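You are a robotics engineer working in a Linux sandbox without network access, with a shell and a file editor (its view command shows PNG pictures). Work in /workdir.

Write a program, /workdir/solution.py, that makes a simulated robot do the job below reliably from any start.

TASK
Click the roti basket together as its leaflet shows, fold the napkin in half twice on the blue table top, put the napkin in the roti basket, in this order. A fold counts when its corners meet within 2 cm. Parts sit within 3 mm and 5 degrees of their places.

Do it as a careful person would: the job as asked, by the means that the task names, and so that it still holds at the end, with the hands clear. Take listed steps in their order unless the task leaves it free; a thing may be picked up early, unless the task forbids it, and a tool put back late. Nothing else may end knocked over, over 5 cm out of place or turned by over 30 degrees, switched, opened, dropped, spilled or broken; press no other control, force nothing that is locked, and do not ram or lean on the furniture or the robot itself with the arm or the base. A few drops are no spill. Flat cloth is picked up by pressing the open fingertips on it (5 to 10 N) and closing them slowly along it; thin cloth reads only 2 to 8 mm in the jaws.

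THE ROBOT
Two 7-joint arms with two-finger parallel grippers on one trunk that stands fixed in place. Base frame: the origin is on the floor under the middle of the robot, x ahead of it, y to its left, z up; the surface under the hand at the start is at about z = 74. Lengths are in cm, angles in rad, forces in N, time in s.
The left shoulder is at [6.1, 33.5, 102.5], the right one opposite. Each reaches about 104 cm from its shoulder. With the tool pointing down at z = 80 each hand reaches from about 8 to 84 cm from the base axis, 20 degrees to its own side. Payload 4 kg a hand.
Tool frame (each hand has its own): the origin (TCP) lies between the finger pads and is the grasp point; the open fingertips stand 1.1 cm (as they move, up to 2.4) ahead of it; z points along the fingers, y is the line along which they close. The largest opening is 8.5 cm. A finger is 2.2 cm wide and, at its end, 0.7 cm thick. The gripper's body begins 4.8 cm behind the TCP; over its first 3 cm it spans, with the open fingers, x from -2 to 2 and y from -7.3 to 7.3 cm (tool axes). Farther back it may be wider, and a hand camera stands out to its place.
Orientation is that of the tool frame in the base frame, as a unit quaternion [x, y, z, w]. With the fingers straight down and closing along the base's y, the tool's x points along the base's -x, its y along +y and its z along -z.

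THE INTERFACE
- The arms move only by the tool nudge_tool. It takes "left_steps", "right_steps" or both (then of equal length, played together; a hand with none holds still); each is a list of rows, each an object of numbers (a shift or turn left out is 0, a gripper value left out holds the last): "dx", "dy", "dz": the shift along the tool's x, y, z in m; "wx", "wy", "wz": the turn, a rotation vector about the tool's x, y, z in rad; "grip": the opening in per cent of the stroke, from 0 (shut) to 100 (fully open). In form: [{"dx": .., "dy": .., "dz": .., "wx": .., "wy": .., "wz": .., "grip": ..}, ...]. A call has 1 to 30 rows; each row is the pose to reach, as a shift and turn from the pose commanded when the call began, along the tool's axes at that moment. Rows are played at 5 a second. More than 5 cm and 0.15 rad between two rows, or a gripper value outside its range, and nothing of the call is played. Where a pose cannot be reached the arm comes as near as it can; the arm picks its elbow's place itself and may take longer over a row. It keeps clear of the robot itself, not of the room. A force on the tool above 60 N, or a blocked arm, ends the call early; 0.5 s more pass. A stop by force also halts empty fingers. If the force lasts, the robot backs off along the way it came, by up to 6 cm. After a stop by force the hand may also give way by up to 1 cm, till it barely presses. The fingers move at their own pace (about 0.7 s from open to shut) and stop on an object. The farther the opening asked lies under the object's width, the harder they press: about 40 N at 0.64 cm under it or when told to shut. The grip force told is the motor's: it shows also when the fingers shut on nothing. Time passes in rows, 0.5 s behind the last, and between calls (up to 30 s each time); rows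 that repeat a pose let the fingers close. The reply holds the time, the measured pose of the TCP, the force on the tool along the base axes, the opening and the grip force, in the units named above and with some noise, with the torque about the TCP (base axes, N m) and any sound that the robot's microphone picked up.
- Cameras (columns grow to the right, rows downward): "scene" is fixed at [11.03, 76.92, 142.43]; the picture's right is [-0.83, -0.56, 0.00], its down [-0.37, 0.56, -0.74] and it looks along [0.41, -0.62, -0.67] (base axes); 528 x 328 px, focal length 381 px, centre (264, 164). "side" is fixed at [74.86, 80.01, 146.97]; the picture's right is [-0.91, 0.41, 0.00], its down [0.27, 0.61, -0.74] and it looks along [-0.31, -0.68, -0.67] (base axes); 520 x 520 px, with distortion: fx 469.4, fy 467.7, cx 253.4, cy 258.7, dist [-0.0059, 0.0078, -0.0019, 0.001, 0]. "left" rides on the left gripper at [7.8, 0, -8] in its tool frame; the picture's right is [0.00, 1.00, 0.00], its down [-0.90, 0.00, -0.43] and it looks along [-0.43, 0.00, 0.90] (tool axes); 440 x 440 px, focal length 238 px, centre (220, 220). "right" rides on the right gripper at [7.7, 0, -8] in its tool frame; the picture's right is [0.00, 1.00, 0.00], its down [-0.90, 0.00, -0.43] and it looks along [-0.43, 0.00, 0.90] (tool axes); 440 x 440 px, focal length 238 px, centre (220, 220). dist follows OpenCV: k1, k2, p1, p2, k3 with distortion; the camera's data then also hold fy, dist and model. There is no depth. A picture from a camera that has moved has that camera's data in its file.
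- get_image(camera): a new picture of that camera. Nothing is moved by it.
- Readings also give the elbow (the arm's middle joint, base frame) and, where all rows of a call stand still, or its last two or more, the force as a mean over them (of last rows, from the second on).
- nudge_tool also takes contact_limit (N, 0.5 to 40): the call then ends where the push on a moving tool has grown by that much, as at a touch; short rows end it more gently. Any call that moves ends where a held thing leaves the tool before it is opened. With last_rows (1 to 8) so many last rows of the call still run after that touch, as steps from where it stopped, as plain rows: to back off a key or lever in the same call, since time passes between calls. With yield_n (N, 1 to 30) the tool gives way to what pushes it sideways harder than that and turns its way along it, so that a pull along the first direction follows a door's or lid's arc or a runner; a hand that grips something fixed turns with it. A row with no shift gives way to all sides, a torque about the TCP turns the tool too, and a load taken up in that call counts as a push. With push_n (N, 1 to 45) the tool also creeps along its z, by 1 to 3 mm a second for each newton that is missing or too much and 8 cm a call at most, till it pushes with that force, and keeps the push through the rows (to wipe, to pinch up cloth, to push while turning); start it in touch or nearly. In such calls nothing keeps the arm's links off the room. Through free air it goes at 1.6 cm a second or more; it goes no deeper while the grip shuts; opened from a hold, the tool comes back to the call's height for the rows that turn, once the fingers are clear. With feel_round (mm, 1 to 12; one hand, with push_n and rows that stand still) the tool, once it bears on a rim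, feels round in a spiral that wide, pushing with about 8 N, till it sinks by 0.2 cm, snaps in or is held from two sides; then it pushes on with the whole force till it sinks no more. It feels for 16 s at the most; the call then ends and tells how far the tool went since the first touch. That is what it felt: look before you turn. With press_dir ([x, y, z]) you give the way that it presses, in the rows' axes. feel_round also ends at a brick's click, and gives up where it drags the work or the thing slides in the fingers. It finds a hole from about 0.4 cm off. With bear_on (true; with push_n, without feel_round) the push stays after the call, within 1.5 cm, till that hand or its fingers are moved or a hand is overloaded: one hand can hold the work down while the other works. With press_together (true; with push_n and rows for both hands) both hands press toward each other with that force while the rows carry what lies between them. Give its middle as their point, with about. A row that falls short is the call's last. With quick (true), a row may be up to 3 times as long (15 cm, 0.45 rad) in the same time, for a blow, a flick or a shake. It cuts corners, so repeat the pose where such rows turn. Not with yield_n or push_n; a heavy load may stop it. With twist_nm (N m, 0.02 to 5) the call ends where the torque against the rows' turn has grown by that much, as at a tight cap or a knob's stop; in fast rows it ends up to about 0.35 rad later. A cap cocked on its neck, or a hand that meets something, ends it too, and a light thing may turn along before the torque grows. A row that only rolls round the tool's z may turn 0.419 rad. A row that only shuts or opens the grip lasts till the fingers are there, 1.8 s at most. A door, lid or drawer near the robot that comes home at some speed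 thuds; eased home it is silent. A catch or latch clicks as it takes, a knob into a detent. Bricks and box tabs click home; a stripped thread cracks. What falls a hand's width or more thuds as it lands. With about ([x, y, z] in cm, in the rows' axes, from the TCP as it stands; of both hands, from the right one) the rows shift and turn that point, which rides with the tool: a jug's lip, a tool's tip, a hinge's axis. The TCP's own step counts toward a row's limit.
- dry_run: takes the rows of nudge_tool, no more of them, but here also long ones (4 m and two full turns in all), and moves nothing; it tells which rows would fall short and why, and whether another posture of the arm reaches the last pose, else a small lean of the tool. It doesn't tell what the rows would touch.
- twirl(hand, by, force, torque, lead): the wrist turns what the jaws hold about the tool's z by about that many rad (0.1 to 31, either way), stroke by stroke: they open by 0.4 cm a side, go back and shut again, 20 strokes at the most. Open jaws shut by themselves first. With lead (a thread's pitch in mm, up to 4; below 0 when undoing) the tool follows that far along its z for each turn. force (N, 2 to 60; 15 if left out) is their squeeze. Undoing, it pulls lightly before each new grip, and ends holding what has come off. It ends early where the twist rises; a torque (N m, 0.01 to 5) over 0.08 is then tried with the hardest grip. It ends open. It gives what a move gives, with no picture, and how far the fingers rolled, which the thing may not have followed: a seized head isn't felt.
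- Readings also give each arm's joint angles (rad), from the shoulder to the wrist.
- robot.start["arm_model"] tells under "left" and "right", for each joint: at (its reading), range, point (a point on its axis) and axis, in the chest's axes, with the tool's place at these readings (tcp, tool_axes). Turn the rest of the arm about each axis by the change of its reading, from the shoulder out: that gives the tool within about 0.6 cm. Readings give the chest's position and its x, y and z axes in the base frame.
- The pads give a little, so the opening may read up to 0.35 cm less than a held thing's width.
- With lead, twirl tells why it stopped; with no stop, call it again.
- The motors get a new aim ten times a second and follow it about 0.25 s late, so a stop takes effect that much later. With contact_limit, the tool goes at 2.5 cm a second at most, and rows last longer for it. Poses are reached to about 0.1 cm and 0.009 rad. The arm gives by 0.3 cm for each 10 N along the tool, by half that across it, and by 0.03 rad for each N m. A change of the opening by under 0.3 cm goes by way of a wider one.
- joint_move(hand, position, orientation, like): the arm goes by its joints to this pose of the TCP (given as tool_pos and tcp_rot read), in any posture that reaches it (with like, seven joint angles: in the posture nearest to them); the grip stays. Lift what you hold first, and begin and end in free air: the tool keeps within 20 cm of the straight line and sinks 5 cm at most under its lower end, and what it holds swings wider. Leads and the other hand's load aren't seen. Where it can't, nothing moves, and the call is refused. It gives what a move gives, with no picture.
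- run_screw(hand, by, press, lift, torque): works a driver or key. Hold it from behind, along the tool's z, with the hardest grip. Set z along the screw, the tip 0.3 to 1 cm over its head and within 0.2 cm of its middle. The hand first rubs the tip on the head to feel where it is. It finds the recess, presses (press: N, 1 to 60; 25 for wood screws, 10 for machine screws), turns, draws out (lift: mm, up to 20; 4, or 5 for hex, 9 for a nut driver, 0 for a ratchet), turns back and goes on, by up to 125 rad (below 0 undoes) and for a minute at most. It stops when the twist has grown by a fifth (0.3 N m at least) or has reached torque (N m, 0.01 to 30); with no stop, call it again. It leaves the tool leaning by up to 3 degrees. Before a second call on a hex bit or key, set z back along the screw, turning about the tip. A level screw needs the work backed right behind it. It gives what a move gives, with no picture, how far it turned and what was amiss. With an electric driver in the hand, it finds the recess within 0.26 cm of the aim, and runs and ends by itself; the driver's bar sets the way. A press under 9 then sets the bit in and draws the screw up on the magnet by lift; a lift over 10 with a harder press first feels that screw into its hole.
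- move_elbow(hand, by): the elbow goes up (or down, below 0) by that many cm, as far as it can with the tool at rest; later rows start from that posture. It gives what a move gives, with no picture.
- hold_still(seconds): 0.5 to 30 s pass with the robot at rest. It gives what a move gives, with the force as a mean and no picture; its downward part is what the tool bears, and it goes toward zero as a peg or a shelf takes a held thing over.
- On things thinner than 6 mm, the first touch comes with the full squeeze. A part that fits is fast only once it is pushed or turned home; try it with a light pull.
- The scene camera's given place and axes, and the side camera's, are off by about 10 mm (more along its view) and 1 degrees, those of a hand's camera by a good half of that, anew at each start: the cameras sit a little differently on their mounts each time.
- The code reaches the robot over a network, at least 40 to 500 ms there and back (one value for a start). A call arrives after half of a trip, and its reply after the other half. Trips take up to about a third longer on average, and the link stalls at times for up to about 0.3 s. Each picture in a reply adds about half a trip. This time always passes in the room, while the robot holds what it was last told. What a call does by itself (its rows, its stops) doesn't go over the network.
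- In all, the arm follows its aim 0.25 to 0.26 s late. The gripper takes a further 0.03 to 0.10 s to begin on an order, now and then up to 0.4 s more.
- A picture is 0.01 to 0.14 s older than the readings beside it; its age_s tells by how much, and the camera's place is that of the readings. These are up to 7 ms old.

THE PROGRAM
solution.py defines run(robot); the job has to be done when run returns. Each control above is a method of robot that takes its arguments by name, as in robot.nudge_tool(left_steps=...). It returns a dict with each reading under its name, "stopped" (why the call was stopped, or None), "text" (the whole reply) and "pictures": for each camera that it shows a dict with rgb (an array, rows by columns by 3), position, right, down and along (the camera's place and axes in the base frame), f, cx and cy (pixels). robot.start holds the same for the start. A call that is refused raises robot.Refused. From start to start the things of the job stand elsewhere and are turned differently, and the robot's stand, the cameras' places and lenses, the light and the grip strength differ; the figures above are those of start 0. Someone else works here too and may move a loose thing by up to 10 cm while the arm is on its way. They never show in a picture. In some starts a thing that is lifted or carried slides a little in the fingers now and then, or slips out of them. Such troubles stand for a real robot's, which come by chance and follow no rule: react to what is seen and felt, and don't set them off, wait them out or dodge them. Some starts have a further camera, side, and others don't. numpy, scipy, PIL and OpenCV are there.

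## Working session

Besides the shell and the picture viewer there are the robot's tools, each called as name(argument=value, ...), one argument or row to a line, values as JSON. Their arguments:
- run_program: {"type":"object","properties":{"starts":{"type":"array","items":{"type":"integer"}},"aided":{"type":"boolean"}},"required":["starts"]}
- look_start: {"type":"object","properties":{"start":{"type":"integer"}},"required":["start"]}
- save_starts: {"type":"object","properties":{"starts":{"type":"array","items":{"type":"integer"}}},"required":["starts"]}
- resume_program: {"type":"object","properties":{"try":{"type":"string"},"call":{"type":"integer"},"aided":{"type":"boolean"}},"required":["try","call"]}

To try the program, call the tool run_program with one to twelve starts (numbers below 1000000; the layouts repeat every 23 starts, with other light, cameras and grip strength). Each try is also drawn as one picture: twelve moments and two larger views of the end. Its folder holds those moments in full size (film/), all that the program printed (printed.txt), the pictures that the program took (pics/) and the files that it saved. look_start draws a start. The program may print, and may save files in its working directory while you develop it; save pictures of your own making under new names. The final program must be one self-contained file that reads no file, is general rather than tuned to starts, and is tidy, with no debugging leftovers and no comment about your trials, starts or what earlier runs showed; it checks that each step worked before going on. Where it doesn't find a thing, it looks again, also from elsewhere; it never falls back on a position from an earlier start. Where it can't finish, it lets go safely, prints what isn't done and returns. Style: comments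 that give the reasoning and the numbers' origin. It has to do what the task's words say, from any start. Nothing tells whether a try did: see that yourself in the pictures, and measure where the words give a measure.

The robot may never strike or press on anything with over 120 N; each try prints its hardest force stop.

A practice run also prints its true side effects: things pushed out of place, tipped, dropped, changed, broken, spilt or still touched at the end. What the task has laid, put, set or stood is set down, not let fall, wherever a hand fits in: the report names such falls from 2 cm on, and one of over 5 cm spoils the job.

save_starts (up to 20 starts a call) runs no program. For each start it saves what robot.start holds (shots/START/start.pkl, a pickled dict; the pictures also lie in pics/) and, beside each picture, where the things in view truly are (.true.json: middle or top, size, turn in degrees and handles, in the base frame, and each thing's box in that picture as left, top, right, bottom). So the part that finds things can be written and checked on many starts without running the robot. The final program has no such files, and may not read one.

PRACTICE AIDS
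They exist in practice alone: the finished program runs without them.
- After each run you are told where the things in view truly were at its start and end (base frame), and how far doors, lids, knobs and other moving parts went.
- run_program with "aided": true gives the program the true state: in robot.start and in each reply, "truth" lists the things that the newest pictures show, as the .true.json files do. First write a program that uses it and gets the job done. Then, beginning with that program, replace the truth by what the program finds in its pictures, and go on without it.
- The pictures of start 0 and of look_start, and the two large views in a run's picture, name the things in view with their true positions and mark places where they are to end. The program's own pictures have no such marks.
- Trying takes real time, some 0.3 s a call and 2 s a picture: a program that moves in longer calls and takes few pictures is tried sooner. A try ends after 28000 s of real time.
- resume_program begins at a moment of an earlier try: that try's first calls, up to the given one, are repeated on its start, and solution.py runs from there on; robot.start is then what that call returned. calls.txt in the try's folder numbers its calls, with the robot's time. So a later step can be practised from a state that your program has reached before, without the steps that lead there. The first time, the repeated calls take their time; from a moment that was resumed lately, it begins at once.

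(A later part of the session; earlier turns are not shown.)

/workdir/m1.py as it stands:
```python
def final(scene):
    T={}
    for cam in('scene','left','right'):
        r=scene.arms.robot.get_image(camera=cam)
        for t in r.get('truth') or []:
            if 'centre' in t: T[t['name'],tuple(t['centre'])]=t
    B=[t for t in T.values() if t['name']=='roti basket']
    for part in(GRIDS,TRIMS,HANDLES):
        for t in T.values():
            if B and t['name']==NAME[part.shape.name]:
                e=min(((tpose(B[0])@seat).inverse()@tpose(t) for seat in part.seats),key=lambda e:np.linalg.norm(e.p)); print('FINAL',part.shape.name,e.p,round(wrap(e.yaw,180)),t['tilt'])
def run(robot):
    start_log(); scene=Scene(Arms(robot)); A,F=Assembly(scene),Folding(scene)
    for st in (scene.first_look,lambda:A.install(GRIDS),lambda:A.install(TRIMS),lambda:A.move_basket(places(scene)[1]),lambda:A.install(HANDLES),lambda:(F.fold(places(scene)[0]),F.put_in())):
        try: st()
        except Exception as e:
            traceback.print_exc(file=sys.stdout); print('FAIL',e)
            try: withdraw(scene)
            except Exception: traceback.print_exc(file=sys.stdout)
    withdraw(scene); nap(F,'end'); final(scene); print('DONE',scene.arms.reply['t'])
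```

```bash
cd /workdir && wc -l p*.py dev2.py m1.py lab.py l9.py t53.py && cat build.sh && cat p1_motion.py
```

```text
   296 p1_motion.py
   449 p2_vision.py
   224 p3_scene.py
   447 p4_basket.py
   244 p5_cloth.py
    51 p6_main.py
    15 pin.py
   105 dev2.py
    20 m1.py
    31 lab.py
    48 l9.py
    38 t53.py
  1968 total
#!/bin/sh
# build.sh [dev main]: without arguments the final program
cd /workdir
if [ -n "$1" ]; then cat p1_*.py p2_*.py p3_*.py p4_*.py $(ls p5_*.py 2>/dev/null) p6_*.py dev2.py $1 > solution.py
else cat p[1-6]_*.py | grep -v '#DEV' > solution.py; fi
python -c "compile(open('solution.py').read(),'s','exec')" && wc -l solution.py
import itertools
from collections import namedtuple

import cv2
import numpy as np
from scipy.optimize import least_squares
from scipy.spatial.transform import Rotation

HANDS = ("left", "right")
UP = np.array([0.0, 0.0, 1.0])
TABLE = 74.0            # height of the table top, from the task sheet
TIP = 2.42              # nearly shut fingertips ahead of the TCP, by touch
STROKE = 8.53           # opening at grip 100
ROW_SHIFT = 4.5         # a row may shift 5 cm and turn 0.15 rad
ROW_TURN = 0.14
REACH = 72.0            # shoulder to wrist: 73.5 stretched, less a reserve
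CAMERA = np.array([7.7, 0, -8])     # a hand's camera in the tool's frame,
SIGHT = np.array([-0.43, 0, 0.9])   # and the way it looks
CRUISE = 91.0           # the open fingers then clear the basket's handles


class Trouble(Exception):
    """A step did not work."""


class Mishap(Trouble):
    """A thing is not where it was thought to be; a new look may mend that."""


# ------------------------------------------------------------------ geometry

def unit(v):
    return np.asarray(v, float) / np.linalg.norm(v)


def heading(degrees):
    a = np.radians(degrees)
    return np.array([np.cos(a), np.sin(a), 0.0])


def azimuth(v):
    return np.degrees(np.arctan2(v[1], v[0]))


def wrap(degrees, period=360.0):
    return (degrees + period / 2) % period - period / 2


def turn(axis, degrees):
    return Rotation.from_rotvec(unit(axis) * np.radians(degrees)).as_matrix()


def at_height(p, z):
    return np.array([p[0], p[1], z])


def down(side, lean=0.0, toward=None):
    """Tool axes with the fingers down and the camera on the azimuth `side`.

    The fingers then swing by `lean` degrees to the azimuth `toward`, which is
    the camera's side if left out."""
    x = heading(side)
    axes = np.column_stack([x, np.cross(-UP, x), -UP])
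    way = x if toward is None else heading(toward)
    return turn(np.cross(way, UP), lean) @ axes


class Pose:
    """A place `p` and axes `R`; a @ b is b, given in a's frame."""

    def __init__(self, p, R):
        self.p, self.R = np.array(p, float), np.array(R, float)

    def __matmul__(self, other):
        return Pose(self.point(other.p), self.R @ other.R)

    def point(self, local):
        return self.p + np.asarray(local, float) @ self.R.T

    def local(self, point):
        return (np.asarray(point, float) - self.p) @ self.R

    def inverse(self):
        return Pose(-self.p @ self.R, self.R.T)

    def shifted(self, by):
        return Pose(self.p + by, self.R)

    def backed(self, cm):
        return self.shifted(-cm * self.R[:, 2])

    @property
    def yaw(self):
        return azimuth(self.R[:, 0])


def flat(x, y, yaw, z=TABLE):
    return Pose([x, y, z], turn(UP, yaw))


def tip_ahead(opening):
    """The fingertips draw back as the fingers open (measured by touch)."""
    return np.interp(opening, [1.7, 3.0, 5.1, STROKE], [TIP, 2.35, 2.06, 1.08])


def tips_at(point, axes):
    return Pose(point, axes).backed(TIP)


def between(a, b, step=ROW_SHIFT, extra_turns=0, rows=1):
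    """Poses on the straight way from a to b. The tool's z swings the short
    way; the roll about it can take whole turns more or less."""
    normal = np.cross(a.R[:, 2], b.R[:, 2])
    sine = np.linalg.norm(normal)
    swing = normal / max(sine, 1e-9) * np.arctan2(sine, a.R[:, 2] @ b.R[:, 2])
    swung = Rotation.from_rotvec(swing).as_matrix() @ a.R
    roll = Rotation.from_matrix(swung.T @ b.R).as_rotvec()[2]
    roll += 2 * np.pi * extra_turns
    count = max(rows, np.linalg.norm(b.p - a.p) / step,
                np.hypot(np.linalg.norm(swing), roll) / ROW_TURN)
    count = int(np.ceil(count))
    return [Pose(a.p + (b.p - a.p) * f,
                 Rotation.from_rotvec(swing * f).as_matrix() @ a.R
                 @ Rotation.from_rotvec([0, 0, roll * f]).as_matrix())
            for f in np.arange(1, count + 1) / count]


# ---------------------------------------------------------------------- arms

class Arms:
    """Moves the hands to poses in the base frame."""

    def __init__(self, robot):
        self.robot = robot
        self.reply = robot.start
        self.snaps = 0      # how many times a part was heard to snap in
        self.aim = {hand: self.pose(hand) for hand in HANDS}
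        self.shoulder, self.roll_sign = {}, {}
        for hand in HANDS:
            model = robot.start["arm_model"][hand]
            joint = np.array(model["point"])
            self.shoulder[hand] = joint[1] + robot.start["chest position"]
            self.upper_arm = np.linalg.norm(joint[3] - joint[1])
            self.forearm = np.linalg.norm(joint[5] - joint[3])
            self.hand_length = np.linalg.norm(model["tcp"] - joint[5])
            # The right arm counts its last joint the other way round.
            self.roll_sign[hand] = np.sign(np.dot(model["axis"][6], -UP))

    def pose(self, hand):
        axes = Rotation.from_quat(self.reply[hand + "_tcp_rot"]).as_matrix()
        return Pose(self.reply[hand + "_tool_pos"], axes)

    def opening(self, hand):
        return self.reply[hand + "_opening"]

    def posture(self, hand, pose):
        """Shoulder-to-wrist distance, wrist bend and wrist roll (degrees) of
        the arm at this pose, with the elbow straight up."""
        wrist = pose.backed(self.hand_length).p
        span = np.linalg.norm(wrist - self.shoulder[hand])
        along = (wrist - self.shoulder[hand]) / span
        a, b = self.upper_arm, self.forearm
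        d = np.clip(span, a - b + 0.1, a + b - 0.1)
        foot = (a * a - b * b + d * d) / (2 * d)
        rise = unit(UP - along * along[2]) * np.sqrt(a * a - foot * foot)
        fore = unit((d - foot) * along - rise) @ pose.R
        return span, np.degrees(np.arccos(fore[2])), -azimuth(fore)

    def strain(self, hand, pose):
        """Near 0 for an easy pose, over 1 for one at the arm's limits."""
        span, bend, roll = self.posture(hand, pose)
        # The elbow folds to 24 cm, the wrist bends 117 and rolls 175 degrees;
        # past 150 the arm swings its elbow far out to spare the wrist.
        # A nearly straight wrist has to spin fast for a small move.
        return max((span - REACH + 6) / 6, (31 - span) / 5, (bend - 102) / 12,
                   (25 - bend) / 18, (abs(roll) - 110) / 45, 0.0)

    def unwind(self, hand, pose):
        """Goes by the joints to a pose in free air, ending elbow up."""
        span, bend, roll = self.posture(hand, pose)
        way = azimuth(pose.backed(self.hand_length).p - self.shoulder[hand])
        sign = self.roll_sign[hand]
        like = np.radians([-sign * way, 35, 0, 75, 0, bend, sign * roll])
        self.reply = self.robot.joint_move(
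            hand=hand, position=pose.p.tolist(), like=like.tolist(),
            orientation=Rotation.from_matrix(pose.R).as_quat().tolist())
        self.aim[hand] = self.pose(hand)

    def route(self, hand, goals, step=ROW_SHIFT):
        """Poses through the goals, rolling the way that the wrist can go."""
        here = self.pose(hand)
        joint = self.reply[hand + "_joint angles"][6] * self.roll_sign[hand]
        roll = np.degrees(joint)
        roll += wrap(self.posture(hand, here)[2] - roll)
        poses = []
        for goal in goals:
            for pose in between(here, goal):
                roll += wrap(self.posture(hand, pose)[2] - roll)
            # A little overwinding is better than a whole turn on a short way.
            turns = -round(roll / 360) if abs(roll) > 190 else 0
            poses += between(here, goal, step, turns)
            here, roll = goal, roll + 360 * turns
        return poses

    def nudge(self, **arguments):
        self.reply = self.robot.nudge_tool(**arguments)
        self.aim = {hand: self.pose(hand) for hand in HANDS}
        self.snaps += any("heard" in line and "snap" in line
                          for line in self.reply["text"].splitlines())

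    def play(self, paths, grip=None, **options):
        """Runs the hands through lists of poses of equal length. Returns
        whether they got to the end."""
        count = len(next(iter(paths.values())))
        done = 0
        while done < count:
            # 21 rows turn less than half a turn, so no rotation vector flips.
            batch = min(21, count - done)
            starts = {hand: self.aim[hand] for hand in paths}
            lead = max(len(between(starts[h], paths[h][done])) for h in paths)
            if lead > 1:
                batch = 1
            steps, ends = {}, {}
            for hand, start in starts.items():
                poses = between(start, paths[hand][done], rows=lead)
                poses = (poses + paths[hand][done + 1:done + batch])[:21]
                steps[hand + "_steps"] = [self.row(start, pose, grip)
                                          for pose in poses]
                ends[hand] = poses[-1]
            self.nudge(**steps, **options)
            if self.reply["stopped"] or "out of reach" in self.reply["text"]:
                return False
            # Rows count from the commanded pose, which each move misses anew
            # by about 0.05 cm. So the readings correct it only by a quarter.
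            for hand, end in ends.items():
                told = self.pose(hand)
                if np.linalg.norm(told.p - end.p) < 0.25 and "push_n" not in options:
                    self.aim[hand] = between(end, told, rows=4)[0]
            done += batch if lead <= 21 else 0
        return True

    @staticmethod
    def row(start, pose, grip):
        step = start.inverse() @ pose
        numbers = [*step.p / 100, *Rotation.from_matrix(step.R).as_rotvec()]
        row = dict(zip(("dx", "dy", "dz", "wx", "wy", "wz"), map(float, numbers)))
        if grip is not None:
            row["grip"] = float(min(100, 100 * grip / STROKE))
        return row

    def move(self, hand, *goals, step=ROW_SHIFT, **options):
        return self.play({hand: self.route(hand, goals, step)}, **options)

    def move_both(self, goals, step=ROW_SHIFT, **options):
        """Straight to the goals, all hands in the same time."""
        rows = max(len(between(self.pose(h), g, step)) for h, g in goals.items())
        return self.play({h: between(self.pose(h), g, step, rows=rows)
                          for h, g in goals.items()}, **options)

    def grip(self, hands, opening):
        row = {"grip": float(min(100, 100 * opening / STROKE))}
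        aim = self.aim
        self.nudge(**{hand + "_steps": [row] for hand in hands})
        if not self.reply["stopped"]:
            self.aim = aim

    def go(self, hand, *goals, **options):
        """A move through free air, which has to succeed."""
        if not self.move(hand, *goals, **options):
            self.fail(hand)

    def fail(self, hand):
        why = self.reply["stopped"] or "the pose is out of reach"
        if "left the tool" in why:
            raise Mishap("it slipped out of the fingers")
        raise Trouble(f"the {hand} hand did not get there: {why}")

    def travel(self, hand, goal, grip=None):
        """To a pose by way of the air above the things. The hand backs along
        its fingers, or rises and rights itself if that is easier on the arm."""
        def raised(pose):
            if pose.p[2] >= CRUISE:
                return pose
            return min(pose.backed((pose.p[2] - CRUISE) / pose.R[2, 2]),
                       Pose(at_height(pose.p, CRUISE), down(pose.yaw)),
                       key=lambda way: max(0.85, self.strain(hand, way)))

        there = self.move(hand, raised(self.pose(hand)), raised(goal), goal, grip=grip)
        if self.reply["stopped"]:
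            self.fail(hand)
        # The arm may have drifted into a posture that doesn't reach the goal,
        # or flipped its shoulder over, whose first joint then soon runs out.
        if not there or self.reply[hand + "_joint angles"][1] < -0.4:
            self.go(hand, raised(self.pose(hand)))
            self.unwind(hand, raised(goal).backed(5))
            self.go(hand, goal, grip=grip)
```

```bash
cd /workdir && cat p2_vision.py
```

```text
# ------------------------------------------------------------------ pictures

def small_pose(numbers):
    """A shift in cm and a rotation vector in degrees."""
    axes = Rotation.from_rotvec(np.radians(numbers[3:])).as_matrix()
    return Pose(numbers[:3], axes)


def ramp(value, low, high):
    return np.clip((value - low) / (high - low), 0, 1)


def read(image, pixels):
    """The image's values at a table of pixels; 0 outside of it."""
    table = np.clip(pixels, -9, 9999).astype(np.float32).reshape(-1, *pixels.shape[-2:])
    if not table.size:
        return np.zeros(pixels.shape[:-1])
    values = cv2.remap(image, table[..., 0], table[..., 1], cv2.INTER_LINEAR)
    return values.reshape(pixels.shape[:-1] + image.shape[2:])


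def lattice(middle, half, cell):
    """Points of a level square about `middle`; rows run along x."""
    steps = np.arange(-round(half / cell), round(half / cell) + 1) * cell
    return middle + np.stack(np.broadcast_arrays(steps[:, None], steps, 0.0), -1)


def peak_offset(before, peak, after):
    return 0.5 * (before - after) / np.minimum(before - 2 * peak + after, -1e-9)


def largest_patch(mask):
    _, labels, stats, _ = cv2.connectedComponentsWithStats(mask.astype(np.uint8))
    if len(stats) < 2:
        return mask
    return labels == 1 + stats[1:, cv2.CC_STAT_AREA].argmax()


def colours(rgb):
    """Maps from 0 to 1 of the colours of the job's things. Ratios of channels
    do not change with the light's strength. Once the table top is balanced to
    a fixed blue, (R-G)/(R+G) is 0.53 on the basket and 0.2 at most elsewhere;
    (B-R)/(B+R) is 0.24 on the table, -0.11 on cream parts, -0.33 on wood."""
    rgb = cv2.GaussianBlur(rgb, (0, 0), 0.6) + 2
    table = rgb[(rgb[..., 2] > 1.3 * rgb[..., 0]) & (rgb[..., 1] > 50)]
    if len(table) > 0.03 * rgb[..., 0].size:
        rgb *= [0.755, 1, 1.235] / np.median(table / table[:, 1:2], axis=0)
    r, g, b = cv2.split(rgb)
    blue = ramp((b - r) / (b + r), 0.03, 0.15) * ramp(g, 25, 40)
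    red = ramp((r - g) / (r + g), 0.27, 0.43)
    tan = ramp((r - b) / (r + b), 0.18, 0.28) * (1 - red)
    pale = ramp(1 - blue - red - tan, 0, 1) * ramp(g, 60, 95)
    # Warm light turns a cream part nearly tan, and its shaded side is dim.
    cream = (1 - blue - red) * (1 - 0.7 * ramp((r - b) / (r + b), 0.24, 0.32)) * ramp(g, 30, 50)
    relief = np.tanh(8 * (g / cv2.GaussianBlur(g, (0, 0), 6) - 1))
    # In red light the napkin's checks vanish, and a trim or handle on it shows
    # brighter than its own shade. A grid's bars are too thin to count as rods.
    rod = ramp(r / cv2.GaussianBlur(r, (0, 0), 6), 1.0, 1.1) * (1 - blue - red)
    rod = cv2.GaussianBlur(cv2.erode(rod, cv2.getStructuringElement(cv2.MORPH_ELLIPSE, (5, 5))), (0, 0), 1.5)
    return dict(blue=blue, red=red, tan=tan, cream=cream, pale=pale, relief=relief, rod=rod)


def fingers(opening):
    """Corners of the palm, the pads and the linkages in the tool's frame."""
    gap, tip = opening / 2, tip_ahead(opening)
    # Back from the tip, inner side, outer side, half width; from pictures.
    pad = [(0, gap, gap + 0.7, 1.1), (3.7, gap, gap + 1.1, 1.2)]
    linkage = [(3.7, gap + 0.3, gap + 1.2, 1.3), (4.9, gap + 0.4, gap + 3.2, 1.5),
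               (8.6, 0.9, 6.6, 1.6)]
    palm = block((-2, 2), (-3, 3), (-7, -5.3))
    return [palm] + [np.array([(x, sign * y, tip - back) for back, *sides, half in body
                               for x in (-half, half) for y in sides])
                     for sign in (1, -1) for body in (pad, linkage)]


class View:
    """A hand camera's picture. `mount` sets the camera's told place right."""

    def __init__(self, picture, mount, tool, opening):
        self.rgb = picture["rgb"].astype(np.float32)
        self.focal = picture["f"]
        # The told centre counts from the picture's corner, OpenCV from the
        # middle of the first pixel.
        self.centre = np.array([picture["cx"], picture["cy"]]) - 0.5
        axes = np.column_stack([picture[k] for k in ("right", "down", "along")])
        self.told = Pose(picture["position"], Rotation.from_matrix(axes).as_matrix())
        self.camera = self.told @ mount
        self.tool = tool
        self.clear = np.ones(self.rgb.shape[:2], np.float32)
        self.hide(fingers(opening), tool)
        self.colour = {name: seen * self.clear
                       for name, seen in colours(self.rgb).items()}

    def project(self, points):
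        local = self.camera.local(points)
        depth = np.maximum(local[..., 2:], 1e-3)
        return local[..., :2] / depth * self.focal + self.centre

    def cast(self, pixels, z):
        """Where the rays through the pixels meet the level z."""
        slope = (pixels - self.centre) / self.focal
        rays = np.insert(slope, 2, 1.0, axis=-1) @ self.camera.R.T
        return self.camera.p + rays * ((z - self.camera.p[2]) / rays[..., 2:])

    def sample(self, image, points):
        return read(image, self.project(points))

    def hull(self, points):
        """The corners, in order, of a convex body's picture: their numbers and
        pixels. A body that reaches behind the camera has none."""
        if self.camera.local(points)[:, 2].min() < 1:
            return np.zeros(0, int), np.zeros((0, 2))
        pixels = self.project(points)
        order = cv2.convexHull(pixels.astype(np.float32), returnPoints=False)[:, 0]
        return order, pixels[order]

    def hide(self, bodies, pose):
        """Marks the picture of a thing as no use for what lies behind it."""
        for body in bodies:
            corners = self.hull(pose.point(body))[1].round().astype(np.int32)
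            if len(corners):
                cv2.fillConvexPoly(self.clear, corners, 0)
                cv2.polylines(self.clear, [corners], True, 0, 3)


# -------------------------------------------------------------------- shapes

class Shape:
    """How a thing looks, in its own frame; sizes are measured in pictures.

    rest: height of the origin when the thing stands on the table.
    size: half its length, half its width, and its top over the origin.
    sure: the least score and support (see search and fit) of a true sight.
    marks: (colour, weight, points on one level), to find it by.
    bodies: corners of its convex pieces, to measure it by. They have `colour`.
    backdrop: further pieces, whose own edges are no use.
    yaws: the turns that it may have."""

    def __init__(self, name, rest, size, sure, marks, bodies=(), colour=None,
                 backdrop=(), yaws=range(0, 180, 3)):
        self.name, self.rest, self.sure, self.marks = name, rest, sure, marks
        self.yaws = yaws
        self.half, self.top = size[:2], size[2]
        self.bodies, self.colour, self.backdrop = bodies, colour, backdrop
        self.box = block((-size[0], size[0]), (-size[1], size[1]), (-rest, self.top))


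def spread(xs, ys, z=0.0):
    return np.array([(x, y, z) for x in xs for y in ys], float)


def frame(half_x, half_y, z, step=0.7):
    """Points round a rectangle."""
    points = []
    for way in (0, 90, 180, 270):
        depth, half = (half_y, half_x) if way % 180 else (half_x, half_y)
        count = round(2 * half / step)
        for along in half * ((2 * np.arange(count) + 1) / count - 1):
            points.append(depth * heading(way) + along * heading(way + 90) + z * UP)
    return np.array(points)


def block(xs, ys, zs, bevel=0.0):
    """Corners of a box between these bounds, its edges bevelled."""
    corners = np.array(list(itertools.product(xs, ys, zs)), float)
    inward = bevel * np.sign(corners.mean(0) - corners)
    return np.vstack([corners + inward * way for way in 1 - np.eye(3)]) if bevel else corners


def ring(middle, radius, axes=np.eye(3)):
    return Pose(middle, axes).point([radius * heading(a) for a in range(0, 360, 15)])


def post(x, y, radius, zs):
    return np.vstack([ring([x, y, z], radius) for z in zs])


def basket_shape():
    """Origin under the floor's middle, x to a wall with sockets."""
    sockets = spread((-10.9, 10.9), (-3.2, 3.2), 4.5)
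    rings = np.vstack([sockets + 0.5 * heading(a) for a in range(0, 360, 60)])
    marks = [("red", 1.3, spread((-10.1, 10.1), np.arange(-10, 10.1, 0.5), 4.5)),
             ("red", 0.3, rings), ("red", -0.3, rings[:, [1, 0, 2]]),
             ("red", -0.6, frame(10.9, 10.9, 4.5)), ("red", -0.6, frame(10.9, 10.9, 0))]
    bodies = [post(x, y, 0.8, (2.8, 4.5)) for x, y, _ in sockets]
    bodies += [post(x, y, 0.3, (0, 4.48)) for x, y, _ in spread((-10.1, 10.1), (-10.1, 10.1))]
    # The walls come in pieces, as some of them may be behind the camera.
    pieces = [(flat(0, 0, way, 0), (y - 2.2, y + 2.2))
              for way in range(0, 360, 90) for y in range(-8, 9, 4)]
    bodies += [side.point(block((10, 10.31), ys, (0, 4.5), 0.09)) for side, ys in pieces]
    floor = [side.point(block((9.3, 10.2), ys, (0, 0.1))) for side, ys in pieces]
    return Shape("basket", 0.0, (11.7, 10.4, 4.5), (0.55, 0.4), marks, bodies, "red", floor)


def grid_shape():
    """Origin on the plate's top, x along it. It has 15 by 7 holes, a fin on
    top, and a rail under each outer row of holes."""
    along, across = np.arange(-7, 8) * 1.262, np.arange(-3, 4) * 1.274
    holes = spread(along, across[1:-1])
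    holes = holes[(abs(holes[:, 0]) > 3) | (holes[:, 1] != 0)]
    crossings = spread(along[1:] - 0.63, across[1:] - 0.64)
    marks = [("relief", 0.35, crossings), ("relief", -0.35, holes),
             ("pale", 0.3, frame(9.5, 4.5, 0)), ("pale", -0.3, frame(10.4, 5.4, 0))]
    xs, ys = (np.r_[-end, np.add.outer(middles, (-0.33, 0.33)).ravel(), end]
              for end, middles in ((9.77, along), (4.78, across)))
    bodies = [block(bar, ys[[0, -1]], (0, 0)) for bar in xs.reshape(-1, 2)]
    bodies += [block(xs[[0, -1]], bar, (0, 0)) for bar in ys.reshape(-1, 2)]
    bodies.append(block((-2.2, 2.2), (-0.2, 0.2), (0, 0.9)))
    rails = [block((-9.5, 9.5), (y - 0.3, y + 0.3), (-0.8, 0)) for y in (-3.85, 3.85)]
    return Shape("grid", 0.8, (9.8, 4.8, 0.9), (0.6, 0.2), marks, bodies, "pale", rails)


def trim_shape():
    """Origin on the top, x along it. It is a channel, open below."""
    along, across = np.arange(-8.2, 8.3, 0.2), (-0.3, 0, 0.3)
    top, beside = spread(along, across, -0.3), spread(along, (-1.5, 1.5), -0.3)
    marks = [("pale", 0.6, top), ("tan", -0.5, top), ("blue", 0.4, beside),
             ("red", 0.4, beside), ("pale", -0.3, beside),
             ("pale", -0.2, spread((-9.2, -8.9, 8.9, 9.2), across, -0.3))]
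    bodies = [block((-8.5, 8.5), (-0.6, 0.6), (-0.6, 0.02), 0.08)]
    bodies += [block((-8.5, 8.5), (0.2 * lip, 0.59 * lip), (-1.3, -0.3)) for lip in (-1, 1)]
    return Shape("trim", 1.3, (8.5, 0.6, 0), (0.75, 0.7), marks, bodies, "cream")


def handle_shape():
    """Origin on the bar's axis, x along it; it rests in its holder. Each leg
    ends in a collar and a peg."""
    centre = np.array([1.8, 0, -1.42])
    bend = [turn([0, 1, 0], a) for a in range(90, 181, 15)]
    rings = [ring([0, 0, 0], 0.51, bend[0]), ring([3.22, 0, -3.4], 0.51)]
    rings[1:1] = [ring(centre - 1.42 * axes[:, 0], 0.51, axes) for axes in bend]
    half = [np.vstack(pair) for pair in zip(rings, rings[1:])]
    half += [post(3.22, 0, 0.7, (-3.34, -3.57)),
             np.vstack([post(3.22, 0, 0.42, (-3.5, -4.68)), ring([3.22, 0, -4.97], 0.1)])]
    bodies = half + [body * [-1, 1, 1] for body in half]
    return Shape("handle", 5.25, (3.9, 0.7, 0.5), (0, 0.4), [], bodies, "cream")


def holder_shape():
    """The wooden block that the handles stand in; origin on its top, x along
    their bars."""
    marks = [("tan", 0.75, spread(np.arange(-3.8, 3.9, 0.4), (-5.6, -1.5, 0, 1.5, 5.6))),
             ("blue", 0.35, frame(5.2, 6.9, 0)), ("tan", -0.75, frame(5.2, 6.9, 0)),
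             ("blue", -0.35, frame(3.9, 5.6, 0))]
    return Shape("holder", 0.8, (4.3, 6.0, 0), (0.7, 0), marks)


def napkin_shape():
    inside = spread(*[np.arange(-13.5, 14, 0.75)] * 2)
    marks = [("tan", 0.7, inside), ("pale", 0.3, inside), ("blue", -0.6, frame(14, 14, 0)),
             ("blue", 0.6, frame(16, 16, 0)), ("tan", -0.6, frame(16, 16, 0))]
    return Shape("napkin", 0.1, (15.2, 15.2, 0), (0.5, 0), marks)


def leaflet_shape():
    """The board that faces the robot and leans back by 36 degrees; origin in
    the middle of its foot, x along the foot, and the board toward -y. In front
    of it is the table or the napkin."""
    along = np.arange(-20.5, 21, 0.5)
    foot, front = spread(along, [-0.5], 0.7), spread(along, (0.7, 1.4, 2.1))
    marks = [("pale", 0.5, foot), ("tan", -0.7, foot),
             ("blue", 0.4, front), ("tan", 0.7, front), ("pale", -0.1, front)]
    for z in (1, 4):
        board = spread(along, [-0.73 * z], z)
        marks += [("blue", -0.3, board), ("tan", -0.3, board),
                  ("pale", -0.15, spread((-22.5, -21.7, 21.7, 22.5), [-0.73 * z], z))]
    return Shape("leaflet", 0.0, (21, 0, 26.5), (0.5, 0), marks, yaws=range(63, 120, 3))


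BASKET, GRID, TRIM, HANDLE = basket_shape(), grid_shape(), trim_shape(), handle_shape()
HOLDER, NAPKIN, LEAFLET = holder_shape(), napkin_shape(), leaflet_shape()


# ------------------------------------------------------------------- finding

def search(view, shape, middle, half, count=1, floor=TABLE):
    """The level poses within `half` of `middle` where the shape's marks fit
    best, each with its score, which is about 1 for a clear sight."""
    cell = 0.2 if max(shape.half) < 11 else 0.3
    size = int(max(np.hypot(*points.T[:2]).max() for *_, points in shape.marks) / cell) + 2
    half = round(half / cell) * cell
    maps = [view.sample(view.colour[colour], lattice(
        at_height(middle, floor + shape.rest + points[0, 2]), half + size * cell, cell))
        for colour, _, points in shape.marks]
    best, yaws = -9.0, 0.0
    for yaw in shape.yaws:
        score = 0
        for seen, (_, weight, points) in zip(maps, shape.marks):
            cells = np.round((points @ turn(UP, yaw).T)[:, :2] / cell).astype(int)
            kernel = np.zeros((2 * size + 1,) * 2, np.float32)
            np.add.at(kernel, tuple(cells.T + size), weight / len(points))
            score = score + cv2.matchTemplate(seen, kernel, cv2.TM_CCORR)
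        best, yaws = np.maximum(score, best), np.where(score > best, yaw, yaws)
    places, found = lattice(middle, half, cell), []
    for _ in range(count):
        at = np.unravel_index(best.argmax(), best.shape)
        pose = flat(*places[at][:2], yaws[at], floor + shape.rest)
        found.append((best[at], pose))
        taken = np.multiply(shape.half, (1.6, 1)) + 1.5
        best[(abs(pose.local(places)[..., :2]) < taken).all(-1)] = -9
    return found


def silhouette(view, shape, pose):
    """Points on the thing's outline, one in three pixels: in its own frame, in
    the picture, and the picture's direction out of the thing at each."""
    solid, sides = np.zeros_like(view.clear), [np.zeros((0, 10))]
    for number, body in enumerate([*shape.bodies, *shape.backdrop]):
        order, corners = view.hull(pose.point(body))
        if len(order):
            cv2.fillConvexPoly(solid, np.round(16 * corners).astype(np.int32), 1, shift=4)
        if number < len(shape.bodies):
            start = np.hstack([body[order], corners])
            sides.append(np.hstack([start, np.roll(start, -1, 0) - start]))
    sides = np.vstack(sides)
    lengths = np.linalg.norm(sides[:, 8:], axis=1)
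    ends = np.cumsum(lengths)
    way = np.arange(1.5, lengths.sum(), 3)
    side = np.searchsorted(ends, way)
    points = sides[side, :3] + sides[side, 5:8] * (1 - (ends[side] - way) / lengths[side])[:, None]
    pixels = view.project(pose.point(points))
    out = sides[side, :7:-1] * [1, -1] / lengths[side, None]
    keep = (read(solid, pixels + 2 * out) < 0.3) & (read(view.clear, pixels) > 0.99)
    view.ids = (side[keep], (1 - (ends[side] - way) / lengths[side])[keep], sides)  #DEV
    return points[keep], pixels[keep], out[keep]


def find_edges(view, colour, pixels, out, reach):
    """How far out from each pixel the colour ends, and how clearly. The colour
    tells which step in the picture is the edge; the step's steepest place,
    which blur does not shift, tells where it is."""
    offsets = np.arange(-reach - 2.5, reach + 2.6, 0.5)
    lines = pixels[:, None] + offsets[:, None] * out[:, None]
    rgb, own = read(view.rgb, lines), read(view.colour[colour], lines)
    slope = np.linalg.norm(rgb[:, 2:] - rgb[:, :-2], axis=-1)
    before, here, after = slope[:, 3:-5], slope[:, 4:-4], slope[:, 5:-3]
    clearly = (own[:, :-10] - own[:, 10:]) * read(view.clear, lines)[:, 10:]
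    clearly *= ramp(here, 4, 16) * (here >= before) * (here >= after)
    offsets = offsets[5:-5]
    column = (clearly * np.sqrt(here) * (1 - 0.4 * (offsets / reach) ** 2)).argmax(1)
    at = np.arange(len(pixels)), column
    fine = np.clip(peak_offset(before[at], here[at], after[at]), -1, 1)
    return offsets[column] + 0.5 * fine, ramp(clearly[at], 0.2, 0.7)


def fit(view, shape, pose, freedom, axes=None, reaches=(8, 4, 2)):
    """Moves the pose till the shape's outline lies on the picture's edges.
    `freedom` is how far it may be off along and about `axes`, or its own.
    Returns it with its support: the share of the outline that met an edge."""
    pivot = Pose(pose.p, pose.R if axes is None else axes)
    inner = pivot.inverse() @ pose

    def moved(numbers):
        return pivot @ small_pose(numbers[:6] * freedom) @ inner

    def gaps(numbers):
        # Blur and light swell or shrink the whole outline by about 0.25 pixels.
        return np.sum(view.project(moved(numbers).point(points)) * out, 1) + 0.25 * numbers[6] - goal

    def misses(numbers):
        # Stray edges count little. All edges together weigh as much as 40
        # good to 0.3 pixels, since neighbours share their errors.
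        soft = np.arcsinh(gaps(numbers) / (0.2 * reach)) * 0.2 * reach
        return np.r_[soft / 0.3 * np.sqrt(40 * weight / (weight.sum() + 20)), numbers]

    numbers = np.zeros(7)
    for reach in reaches:
        points, pixels, out = silhouette(view, shape, moved(numbers))
        if len(points) < 10:
            return pose, 0.0
        offset, weight = find_edges(view, shape.colour, pixels, out, reach)
        goal = np.sum(pixels * out, 1) + offset
        numbers = least_squares(misses, numbers, max_nfev=12).x
    # The few points on a thin thing's ends count as much as its long sides.
    met = weight * (abs(gaps(numbers)) < 1.2)
    quarter = np.round(np.arctan2(*out.T) / (np.pi / 2)) % 4
    view.last = (pixels, out, offset, weight, gaps(numbers), points)  #DEV
    return moved(numbers), np.mean([met[quarter == q].mean() for q in set(quarter)])


def table_bounds(views):
    """The blue top's near edge (x) and right end (y)."""
    points = lattice(np.array([65, 0, TABLE]), 90, 0.5)
    blue = np.max([view.sample(view.colour["blue"], points) for view in views], 0)
    top = points[largest_patch(blue > 0.7)]
    if len(top) < 2000:
        raise Trouble("the blue table top is not in sight")
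    return np.percentile(top[:, :2], 0.2, axis=0)


# --------------------------------------------------------------- calibration

def match_checks(views, pairs, middle, slack):
    """Pixels that show the same spot of the napkin in two views, as rows of
    (view, view, pixel, pixel); sought within `slack` mm of each other."""
    cell, half = 0.1, 14
    points = lattice(middle, 15, cell)
    maps, usable = [], []
    for view in views:
        checks = np.log(view.sample(view.rgb, points)[..., 2] + 10)
        maps.append(cv2.GaussianBlur(checks, (0, 0), 1) - cv2.GaussianBlur(checks, (0, 0), 6))
        cloth = view.sample(view.colour["tan"] + view.colour["pale"], points) > 0.5
        usable.append(cv2.erode(cloth.astype(np.uint8), np.ones((2 * half + 13,) * 2),
                                borderValue=0))
    rim = half + slack
    spots = np.arange(rim, len(points) - rim, 20)
    rows = []
    for (i, j), a, b in itertools.product(pairs, spots, spots):
        if not (usable[i][a, b] and usable[j][a, b]):
            continue
        likeness = cv2.matchTemplate(
            maps[j][a - rim:a + rim + 1, b - rim:b + rim + 1],
            maps[i][a - half:a + half + 1, b - half:b + half + 1], cv2.TM_CCOEFF_NORMED)
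        u, w = np.unravel_index(likeness.argmax(), likeness.shape)
        if likeness[u, w] > 0.8 and 0 < min(u, w) and max(u, w) < 2 * slack:
            shift = np.array([u - slack + peak_offset(*likeness[u - 1:u + 2, w]),
                              w - slack + peak_offset(*likeness[u, w - 1:w + 2]), 0])
            rows.append((i, j, *views[i].project(points[a, b]),
                         *views[j].project(points[a, b] + cell * shift)))
    return np.array(rows).reshape(-1, 6)


def fit_mount(views, middle):
    """The camera's error on its mount, as the one that makes all views of the
    flat, checked napkin agree; None if they don't. The checks repeat every
    3 cm, so views from like sides come first, and several depths are tried."""
    def misses(numbers):
        ends = np.zeros((2, len(rows), 3))
        for k, view in enumerate(views):
            view.camera = view.told @ small_pose(numbers)
            for end in (0, 1):
                own = rows[:, end] == k
                ends[end, own] = view.cast(rows[own, 2 + 2 * end:4 + 2 * end], middle[2])
        return np.r_[(ends[0] - ends[1])[:, :2].ravel(), 0.03 * numbers]

    pairs = list(itertools.combinations(range(len(views)), 2))
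    alike = [(i, j) for i, j in pairs if views[i].told.R[:, 0] @ views[j].told.R[:, 0] > 0.3]
    for depth in (0, -1.2, 1.2):
        numbers, rows = np.array([0, 0, depth, 0, 0, 0.0]), np.zeros((0, 6))
        for some, slack in ((alike, 14), (pairs, 12), (pairs, 6), (pairs, 3)):
            misses(numbers)
            rows = match_checks(views, some, middle, slack)
            numbers = least_squares(misses, numbers, loss="cauchy",
                                    f_scale=0.3 if slack > 10 else 0.03).x
        if np.sum(abs(misses(numbers)) < 0.04) > max(1.3 * len(rows), 700):
            return small_pose(numbers)
    return None
```

```bash
cd /workdir && cat p3_scene.py
```

```text
# --------------------------------------------------------------------- scene

# How far a thing that stands on the table may be off its presumed pose.
STANDING = np.array([1, 1, 0.05, 0.12, 0.12, 5])
CROSS = [(0, 0), (-1, 0), (1, 0), (0, -1), (0, 1)]

# Places to look from: hand, x from the table's near edge, y from the robot's
# middle, height, and the tool's heading and lean. A lean of 25 degrees points
# the camera straight down.
LOOKOUTS = [("right", 9, -28, 112, 0, 32), ("left", 9, 22, 112, 0, 32),
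            ("right", -2, -36, 108, 0, 24), ("left", -2, 36, 108, 0, 24),
            ("right", 24, -38, 102, -10, 35), ("left", 18, 40, 102, 10, 32),
            ("right", 18, -12, 104, 10, 32), ("right", 10, -46, 102, -20, 28)]


def aligned(pose, like):
    """Basket and parts look the same after half a turn."""
    return pose @ flat(0, 0, 180, 0) if pose.R[:, 0] @ like.R[:, 0] < 0 else pose


def distance(a, b):
    return np.linalg.norm((a.p - b.p)[:2])


def overlap(shape, pose, other_shape, other_pose, margin=0.0):
    """The area that two things share on the table, the first one widened."""
    def outline(shape, pose, margin):
        corners = shape.box[[0, 2, 6, 4]]
        return pose.point(corners + margin * np.sign(corners))[:, :2].astype(np.float32)

    return cv2.intersectConvexConvex(outline(shape, pose, margin),
                                     outline(other_shape, other_pose, 0))[0]


def gripper(opening):
    """Points on the fingers, and on the camera and the box opposite it."""
    backs, gap = np.arange(0, 11.0), opening / 2
    widths = np.interp(backs, (0, 3.7, 4.9, 8.6), (gap + 0.7, gap + 1.2, gap + 3.2, 6.6))
    sides = [spread((-1.2, 1.2), (-y, y), TIP - back) for back, y in zip(backs, widths)]
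    housing = [spread((-5.9, 0, 5, 10.1), (-4.5, 0, 4.5), -back) for back in (7.5, 13)]
    return np.vstack(sides + housing)


class Scene:
    """Where the things are, as last seen."""

    def __init__(self, arms):
        self.arms = arms
        self.mount = dict.fromkeys(HANDS, small_pose(np.zeros(6)))
        self.near_edge = self.right_end = None
        self.loose = {shape: [] for shape in
                      (BASKET, GRID, TRIM, HANDLE, HOLDER, NAPKIN, LEAFLET)}
        self.seated = []    # (shape, pose in the basket's frame)

    @property
    def basket(self):
        return self.loose[BASKET][0]

    def look(self, hand):
        picture = self.arms.robot.get_image(camera=hand)["pictures"][hand]
        return View(picture, self.mount[hand], self.arms.pose(hand), self.arms.opening(hand))

    def park(self, hand):
        """Clear of the other hand's work and of the room's wall, which is just
        past the table's right end. The wrist stays well ahead: with the upper
        arm upright, the shoulder can flip over."""
        rest = Pose([42, 54, 105], down(30))
        if hand == "right":
            rest = Pose([28, max(self.right_end + 17, -52), 107], down(0, -25))
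        if np.linalg.norm(self.arms.pose(hand).p - rest.p) > 2:
            self.arms.travel(hand, rest, grip=STROKE)

    def clear_way_for(self, hand):
        self.park(HANDS[1 - HANDS.index(hand)])

    def look_down(self, hand, point, height):
        """A view from straight above the point, which shows well over the fingers."""
        axes = down(0, 8)
        self.clear_way_for(hand)
        self.arms.travel(hand, Pose(point + height * UP - axes @ CAMERA, axes), STROKE)
        return self.look(hand)

    def sightings(self, view, shape, middle, half, share=1.0):
        """Poses of loose things of this shape in the view, with their scores.
        `share` of such a thing has to show."""
        found, least = [], share * shape.sure[0]
        for score, pose in search(view, shape, middle, half, count=3) if shape.marks else ():
            support = 0.0
            if score >= least and shape.bodies:
                pose, support = fit(view, shape, pose, STANDING)
            if score >= least and support >= shape.sure[1] and self.on_table(view, shape, pose):
                found.append((score + support, pose))
        return found

    def on_table(self, view, shape, pose):
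        """What is in the basket or printed on the leaflet is no loose thing."""
        x, y, _ = pose.p
        front = 30 if shape is LEAFLET else 0   # the leaflet stands behind the work
        if not (front < x - self.near_edge < 68 and 0 < y - self.right_end < 125):
            return False
        sight = pose.p + np.outer(np.linspace(0, 1, 40), view.camera.p - pose.p)
        skip = [s for s in self.loose if s is shape or s not in (BASKET, LEAFLET)]
        return self.clearance(sight, skip) > 0

    def survey(self, wanted):
        """Looks from one place after another till it has found as many things
        of each shape as `wanted` says."""
        found = {shape: [] for shape in wanted}
        for number, (hand, x, y, z, side, lean) in enumerate(LOOKOUTS):
            self.clear_way_for(hand)
            # Nearer than 44 cm the upper arm would lean back and could swing
            # into the wall; the hand then stays ahead and looks back.
            ahead = max(0, 44 - self.near_edge - x)
            place = [self.near_edge + x + ahead, max(y, self.right_end + 16), z]
            self.arms.travel(hand, Pose(place, down(side, lean - 1.2 * ahead)), STROKE)
            view = self.look(hand)
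            middle = view.cast(view.centre - (0, 50), TABLE)
            for shape, count in wanted.items():
                found[shape] += self.sightings(view, shape, middle, 38)
                poses = []
                for _, pose in sorted(found[shape], key=lambda f: -f[0]):
                    if all(overlap(shape, pose, shape, other, 0.5) < 3 for other in poses):
                        poses.append(pose)
                found[shape] = [f for f in found[shape] if f[1] in poses]
                like = (self.loose[shape] + poses)[:1]
                if poses:
                    self.loose[shape] = [aligned(pose, *like) for pose in poses[:count]]
            # A leaflet that the first looks miss is far from the work.
            missing = [shape.name for shape, count in wanted.items()
                       if len(found[shape]) < count and (shape is not LEAFLET or number < 1)]
            if not missing:
                return
        raise Trouble("not found: " + ", ".join(missing))

    def first_look(self):
        """Finds the table and the napkin, calibrates both hand cameras on the
        napkin, and then finds all other things."""
        for hand, y in zip(HANDS, (28, -28)):
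            self.arms.unwind(hand, Pose([40, y, 112], down(0, 25)))
        self.near_edge, self.right_end = table_bounds([self.look(hand) for hand in HANDS])
        self.survey({NAPKIN: 1})
        for hand in HANDS:
            self.calibrate(hand)
        self.survey({LEAFLET: 1, BASKET: 1, NAPKIN: 1, HOLDER: 1, GRID: 2, TRIM: 2})
        self.loose[HANDLE] = [self.loose[HOLDER][0] @ flat(0, y, 0, HANDLE.rest - HOLDER.rest)
                              for y in (-3.5, 3.5)]

    def calibrate(self, hand):
        arms, own = self.arms, 1 if hand == "left" else -1
        self.clear_way_for(hand)
        for shift in (0, -4):
            middle, views = self.loose[NAPKIN][0].p, []
            for side, lean, away in ((0, 15, 36), (-90, 25, 24), (-40, 0, 22),
                                     (20, -10, 22), (90, 0, 24)):
                axes = down(own * side, lean)
                back = axes @ (CAMERA + away * SIGHT)
                options = [Pose(middle - back + (shift - 3, own * y, 0), axes)
                           for y in range(4, 17, 3)]
                goal = min(options, key=lambda pose: max(arms.strain(hand, pose), 0.8))
                (arms.go if views else arms.travel)(hand, goal, grip=STROKE)
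                views.append(self.look(hand))
            mount = fit_mount(views, middle)
            if mount:
                self.mount[hand] = mount
                return
            self.survey({NAPKIN: 1})
        raise Trouble(f"the {hand} hand's camera could not be calibrated")

    def confirm(self, view, shape, expected):
        """Checks a thing that has just been measured; what is left to correct is
        the error of one short move of the arm."""
        pose, support = fit(view, shape, expected, [0.05, 0.05, 0.02, 0.05, 0.05, 0.25], reaches=(4, 2))
        if support < 0.6 * shape.sure[1]:
            raise Mishap(f"a {shape.name} is not where it was")
        return pose

    def refine(self, view, shape, expected, start=None):
        """Measures a loose thing where it is expected, and notes its pose. From
        near by, a few mm put its edges out of a fit's reach; so there are five."""
        start = start or expected
        start = flat(*start.p[:2], start.yaw, TABLE + shape.rest)
        pose, support = max((fit(view, shape, start @ flat(x, y, 0, 0), STANDING)
                             for x, y in 0.45 * np.array(CROSS)), key=lambda f: f[1])
        # A grid that is one row of holes off fits half, and so does a trim
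        # that is shifted along itself.
        if support < (0.55 if shape in (GRID, TRIM) else shape.sure[1]):
            raise Mishap(f"a {shape.name} is not where it was")
        self.loose[shape] = [pose] + [p for p in self.loose[shape] if p is not expected]
        return pose

    def locate(self, view, shape, expected):
        """The same for a thing that somebody may have moved by up to 10 cm."""
        others = [pose for pose in self.loose[shape] if pose is not expected]
        found = self.sightings(view, shape, expected.p, 11, 0.6 if shape is BASKET else 1)
        found = [(score, pose) for score, pose in found
                 if all(distance(pose, other) > 3 for other in others)]
        pose = max(found, key=lambda f: f[0], default=(0, expected))[1]
        return self.refine(view, shape, expected, aligned(pose, expected))

    def hide_seated(self, view):
        """Seated trims and handles cover edges of the basket."""
        for shape, seat in self.seated:
            if shape is not GRID:
                view.hide(shape.bodies, self.basket @ seat)
        return view

    def things(self):
        for shape, poses in self.loose.items():
            yield from ((shape, pose) for pose in poses)
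        yield from ((shape, self.basket @ seat) for shape, seat in self.seated)

    def clearance(self, points, skip=()):
        """The least gap from the points to the room's wall and to the things,
        but for the shapes and poses in `skip`."""
        gap = points[:, 1].min() - self.right_end
        for shape, pose in self.things():
            if shape is NAPKIN or shape in skip or pose in skip:
                continue
            x, y, z = pose.local(points).T
            across = 0.81 * y + 0.59 * z if shape is LEAFLET else abs(y) - shape.half[1]
            gap = min(gap, np.max([abs(x) - shape.half[0], across, z - shape.top], 0).min())
        return gap
```

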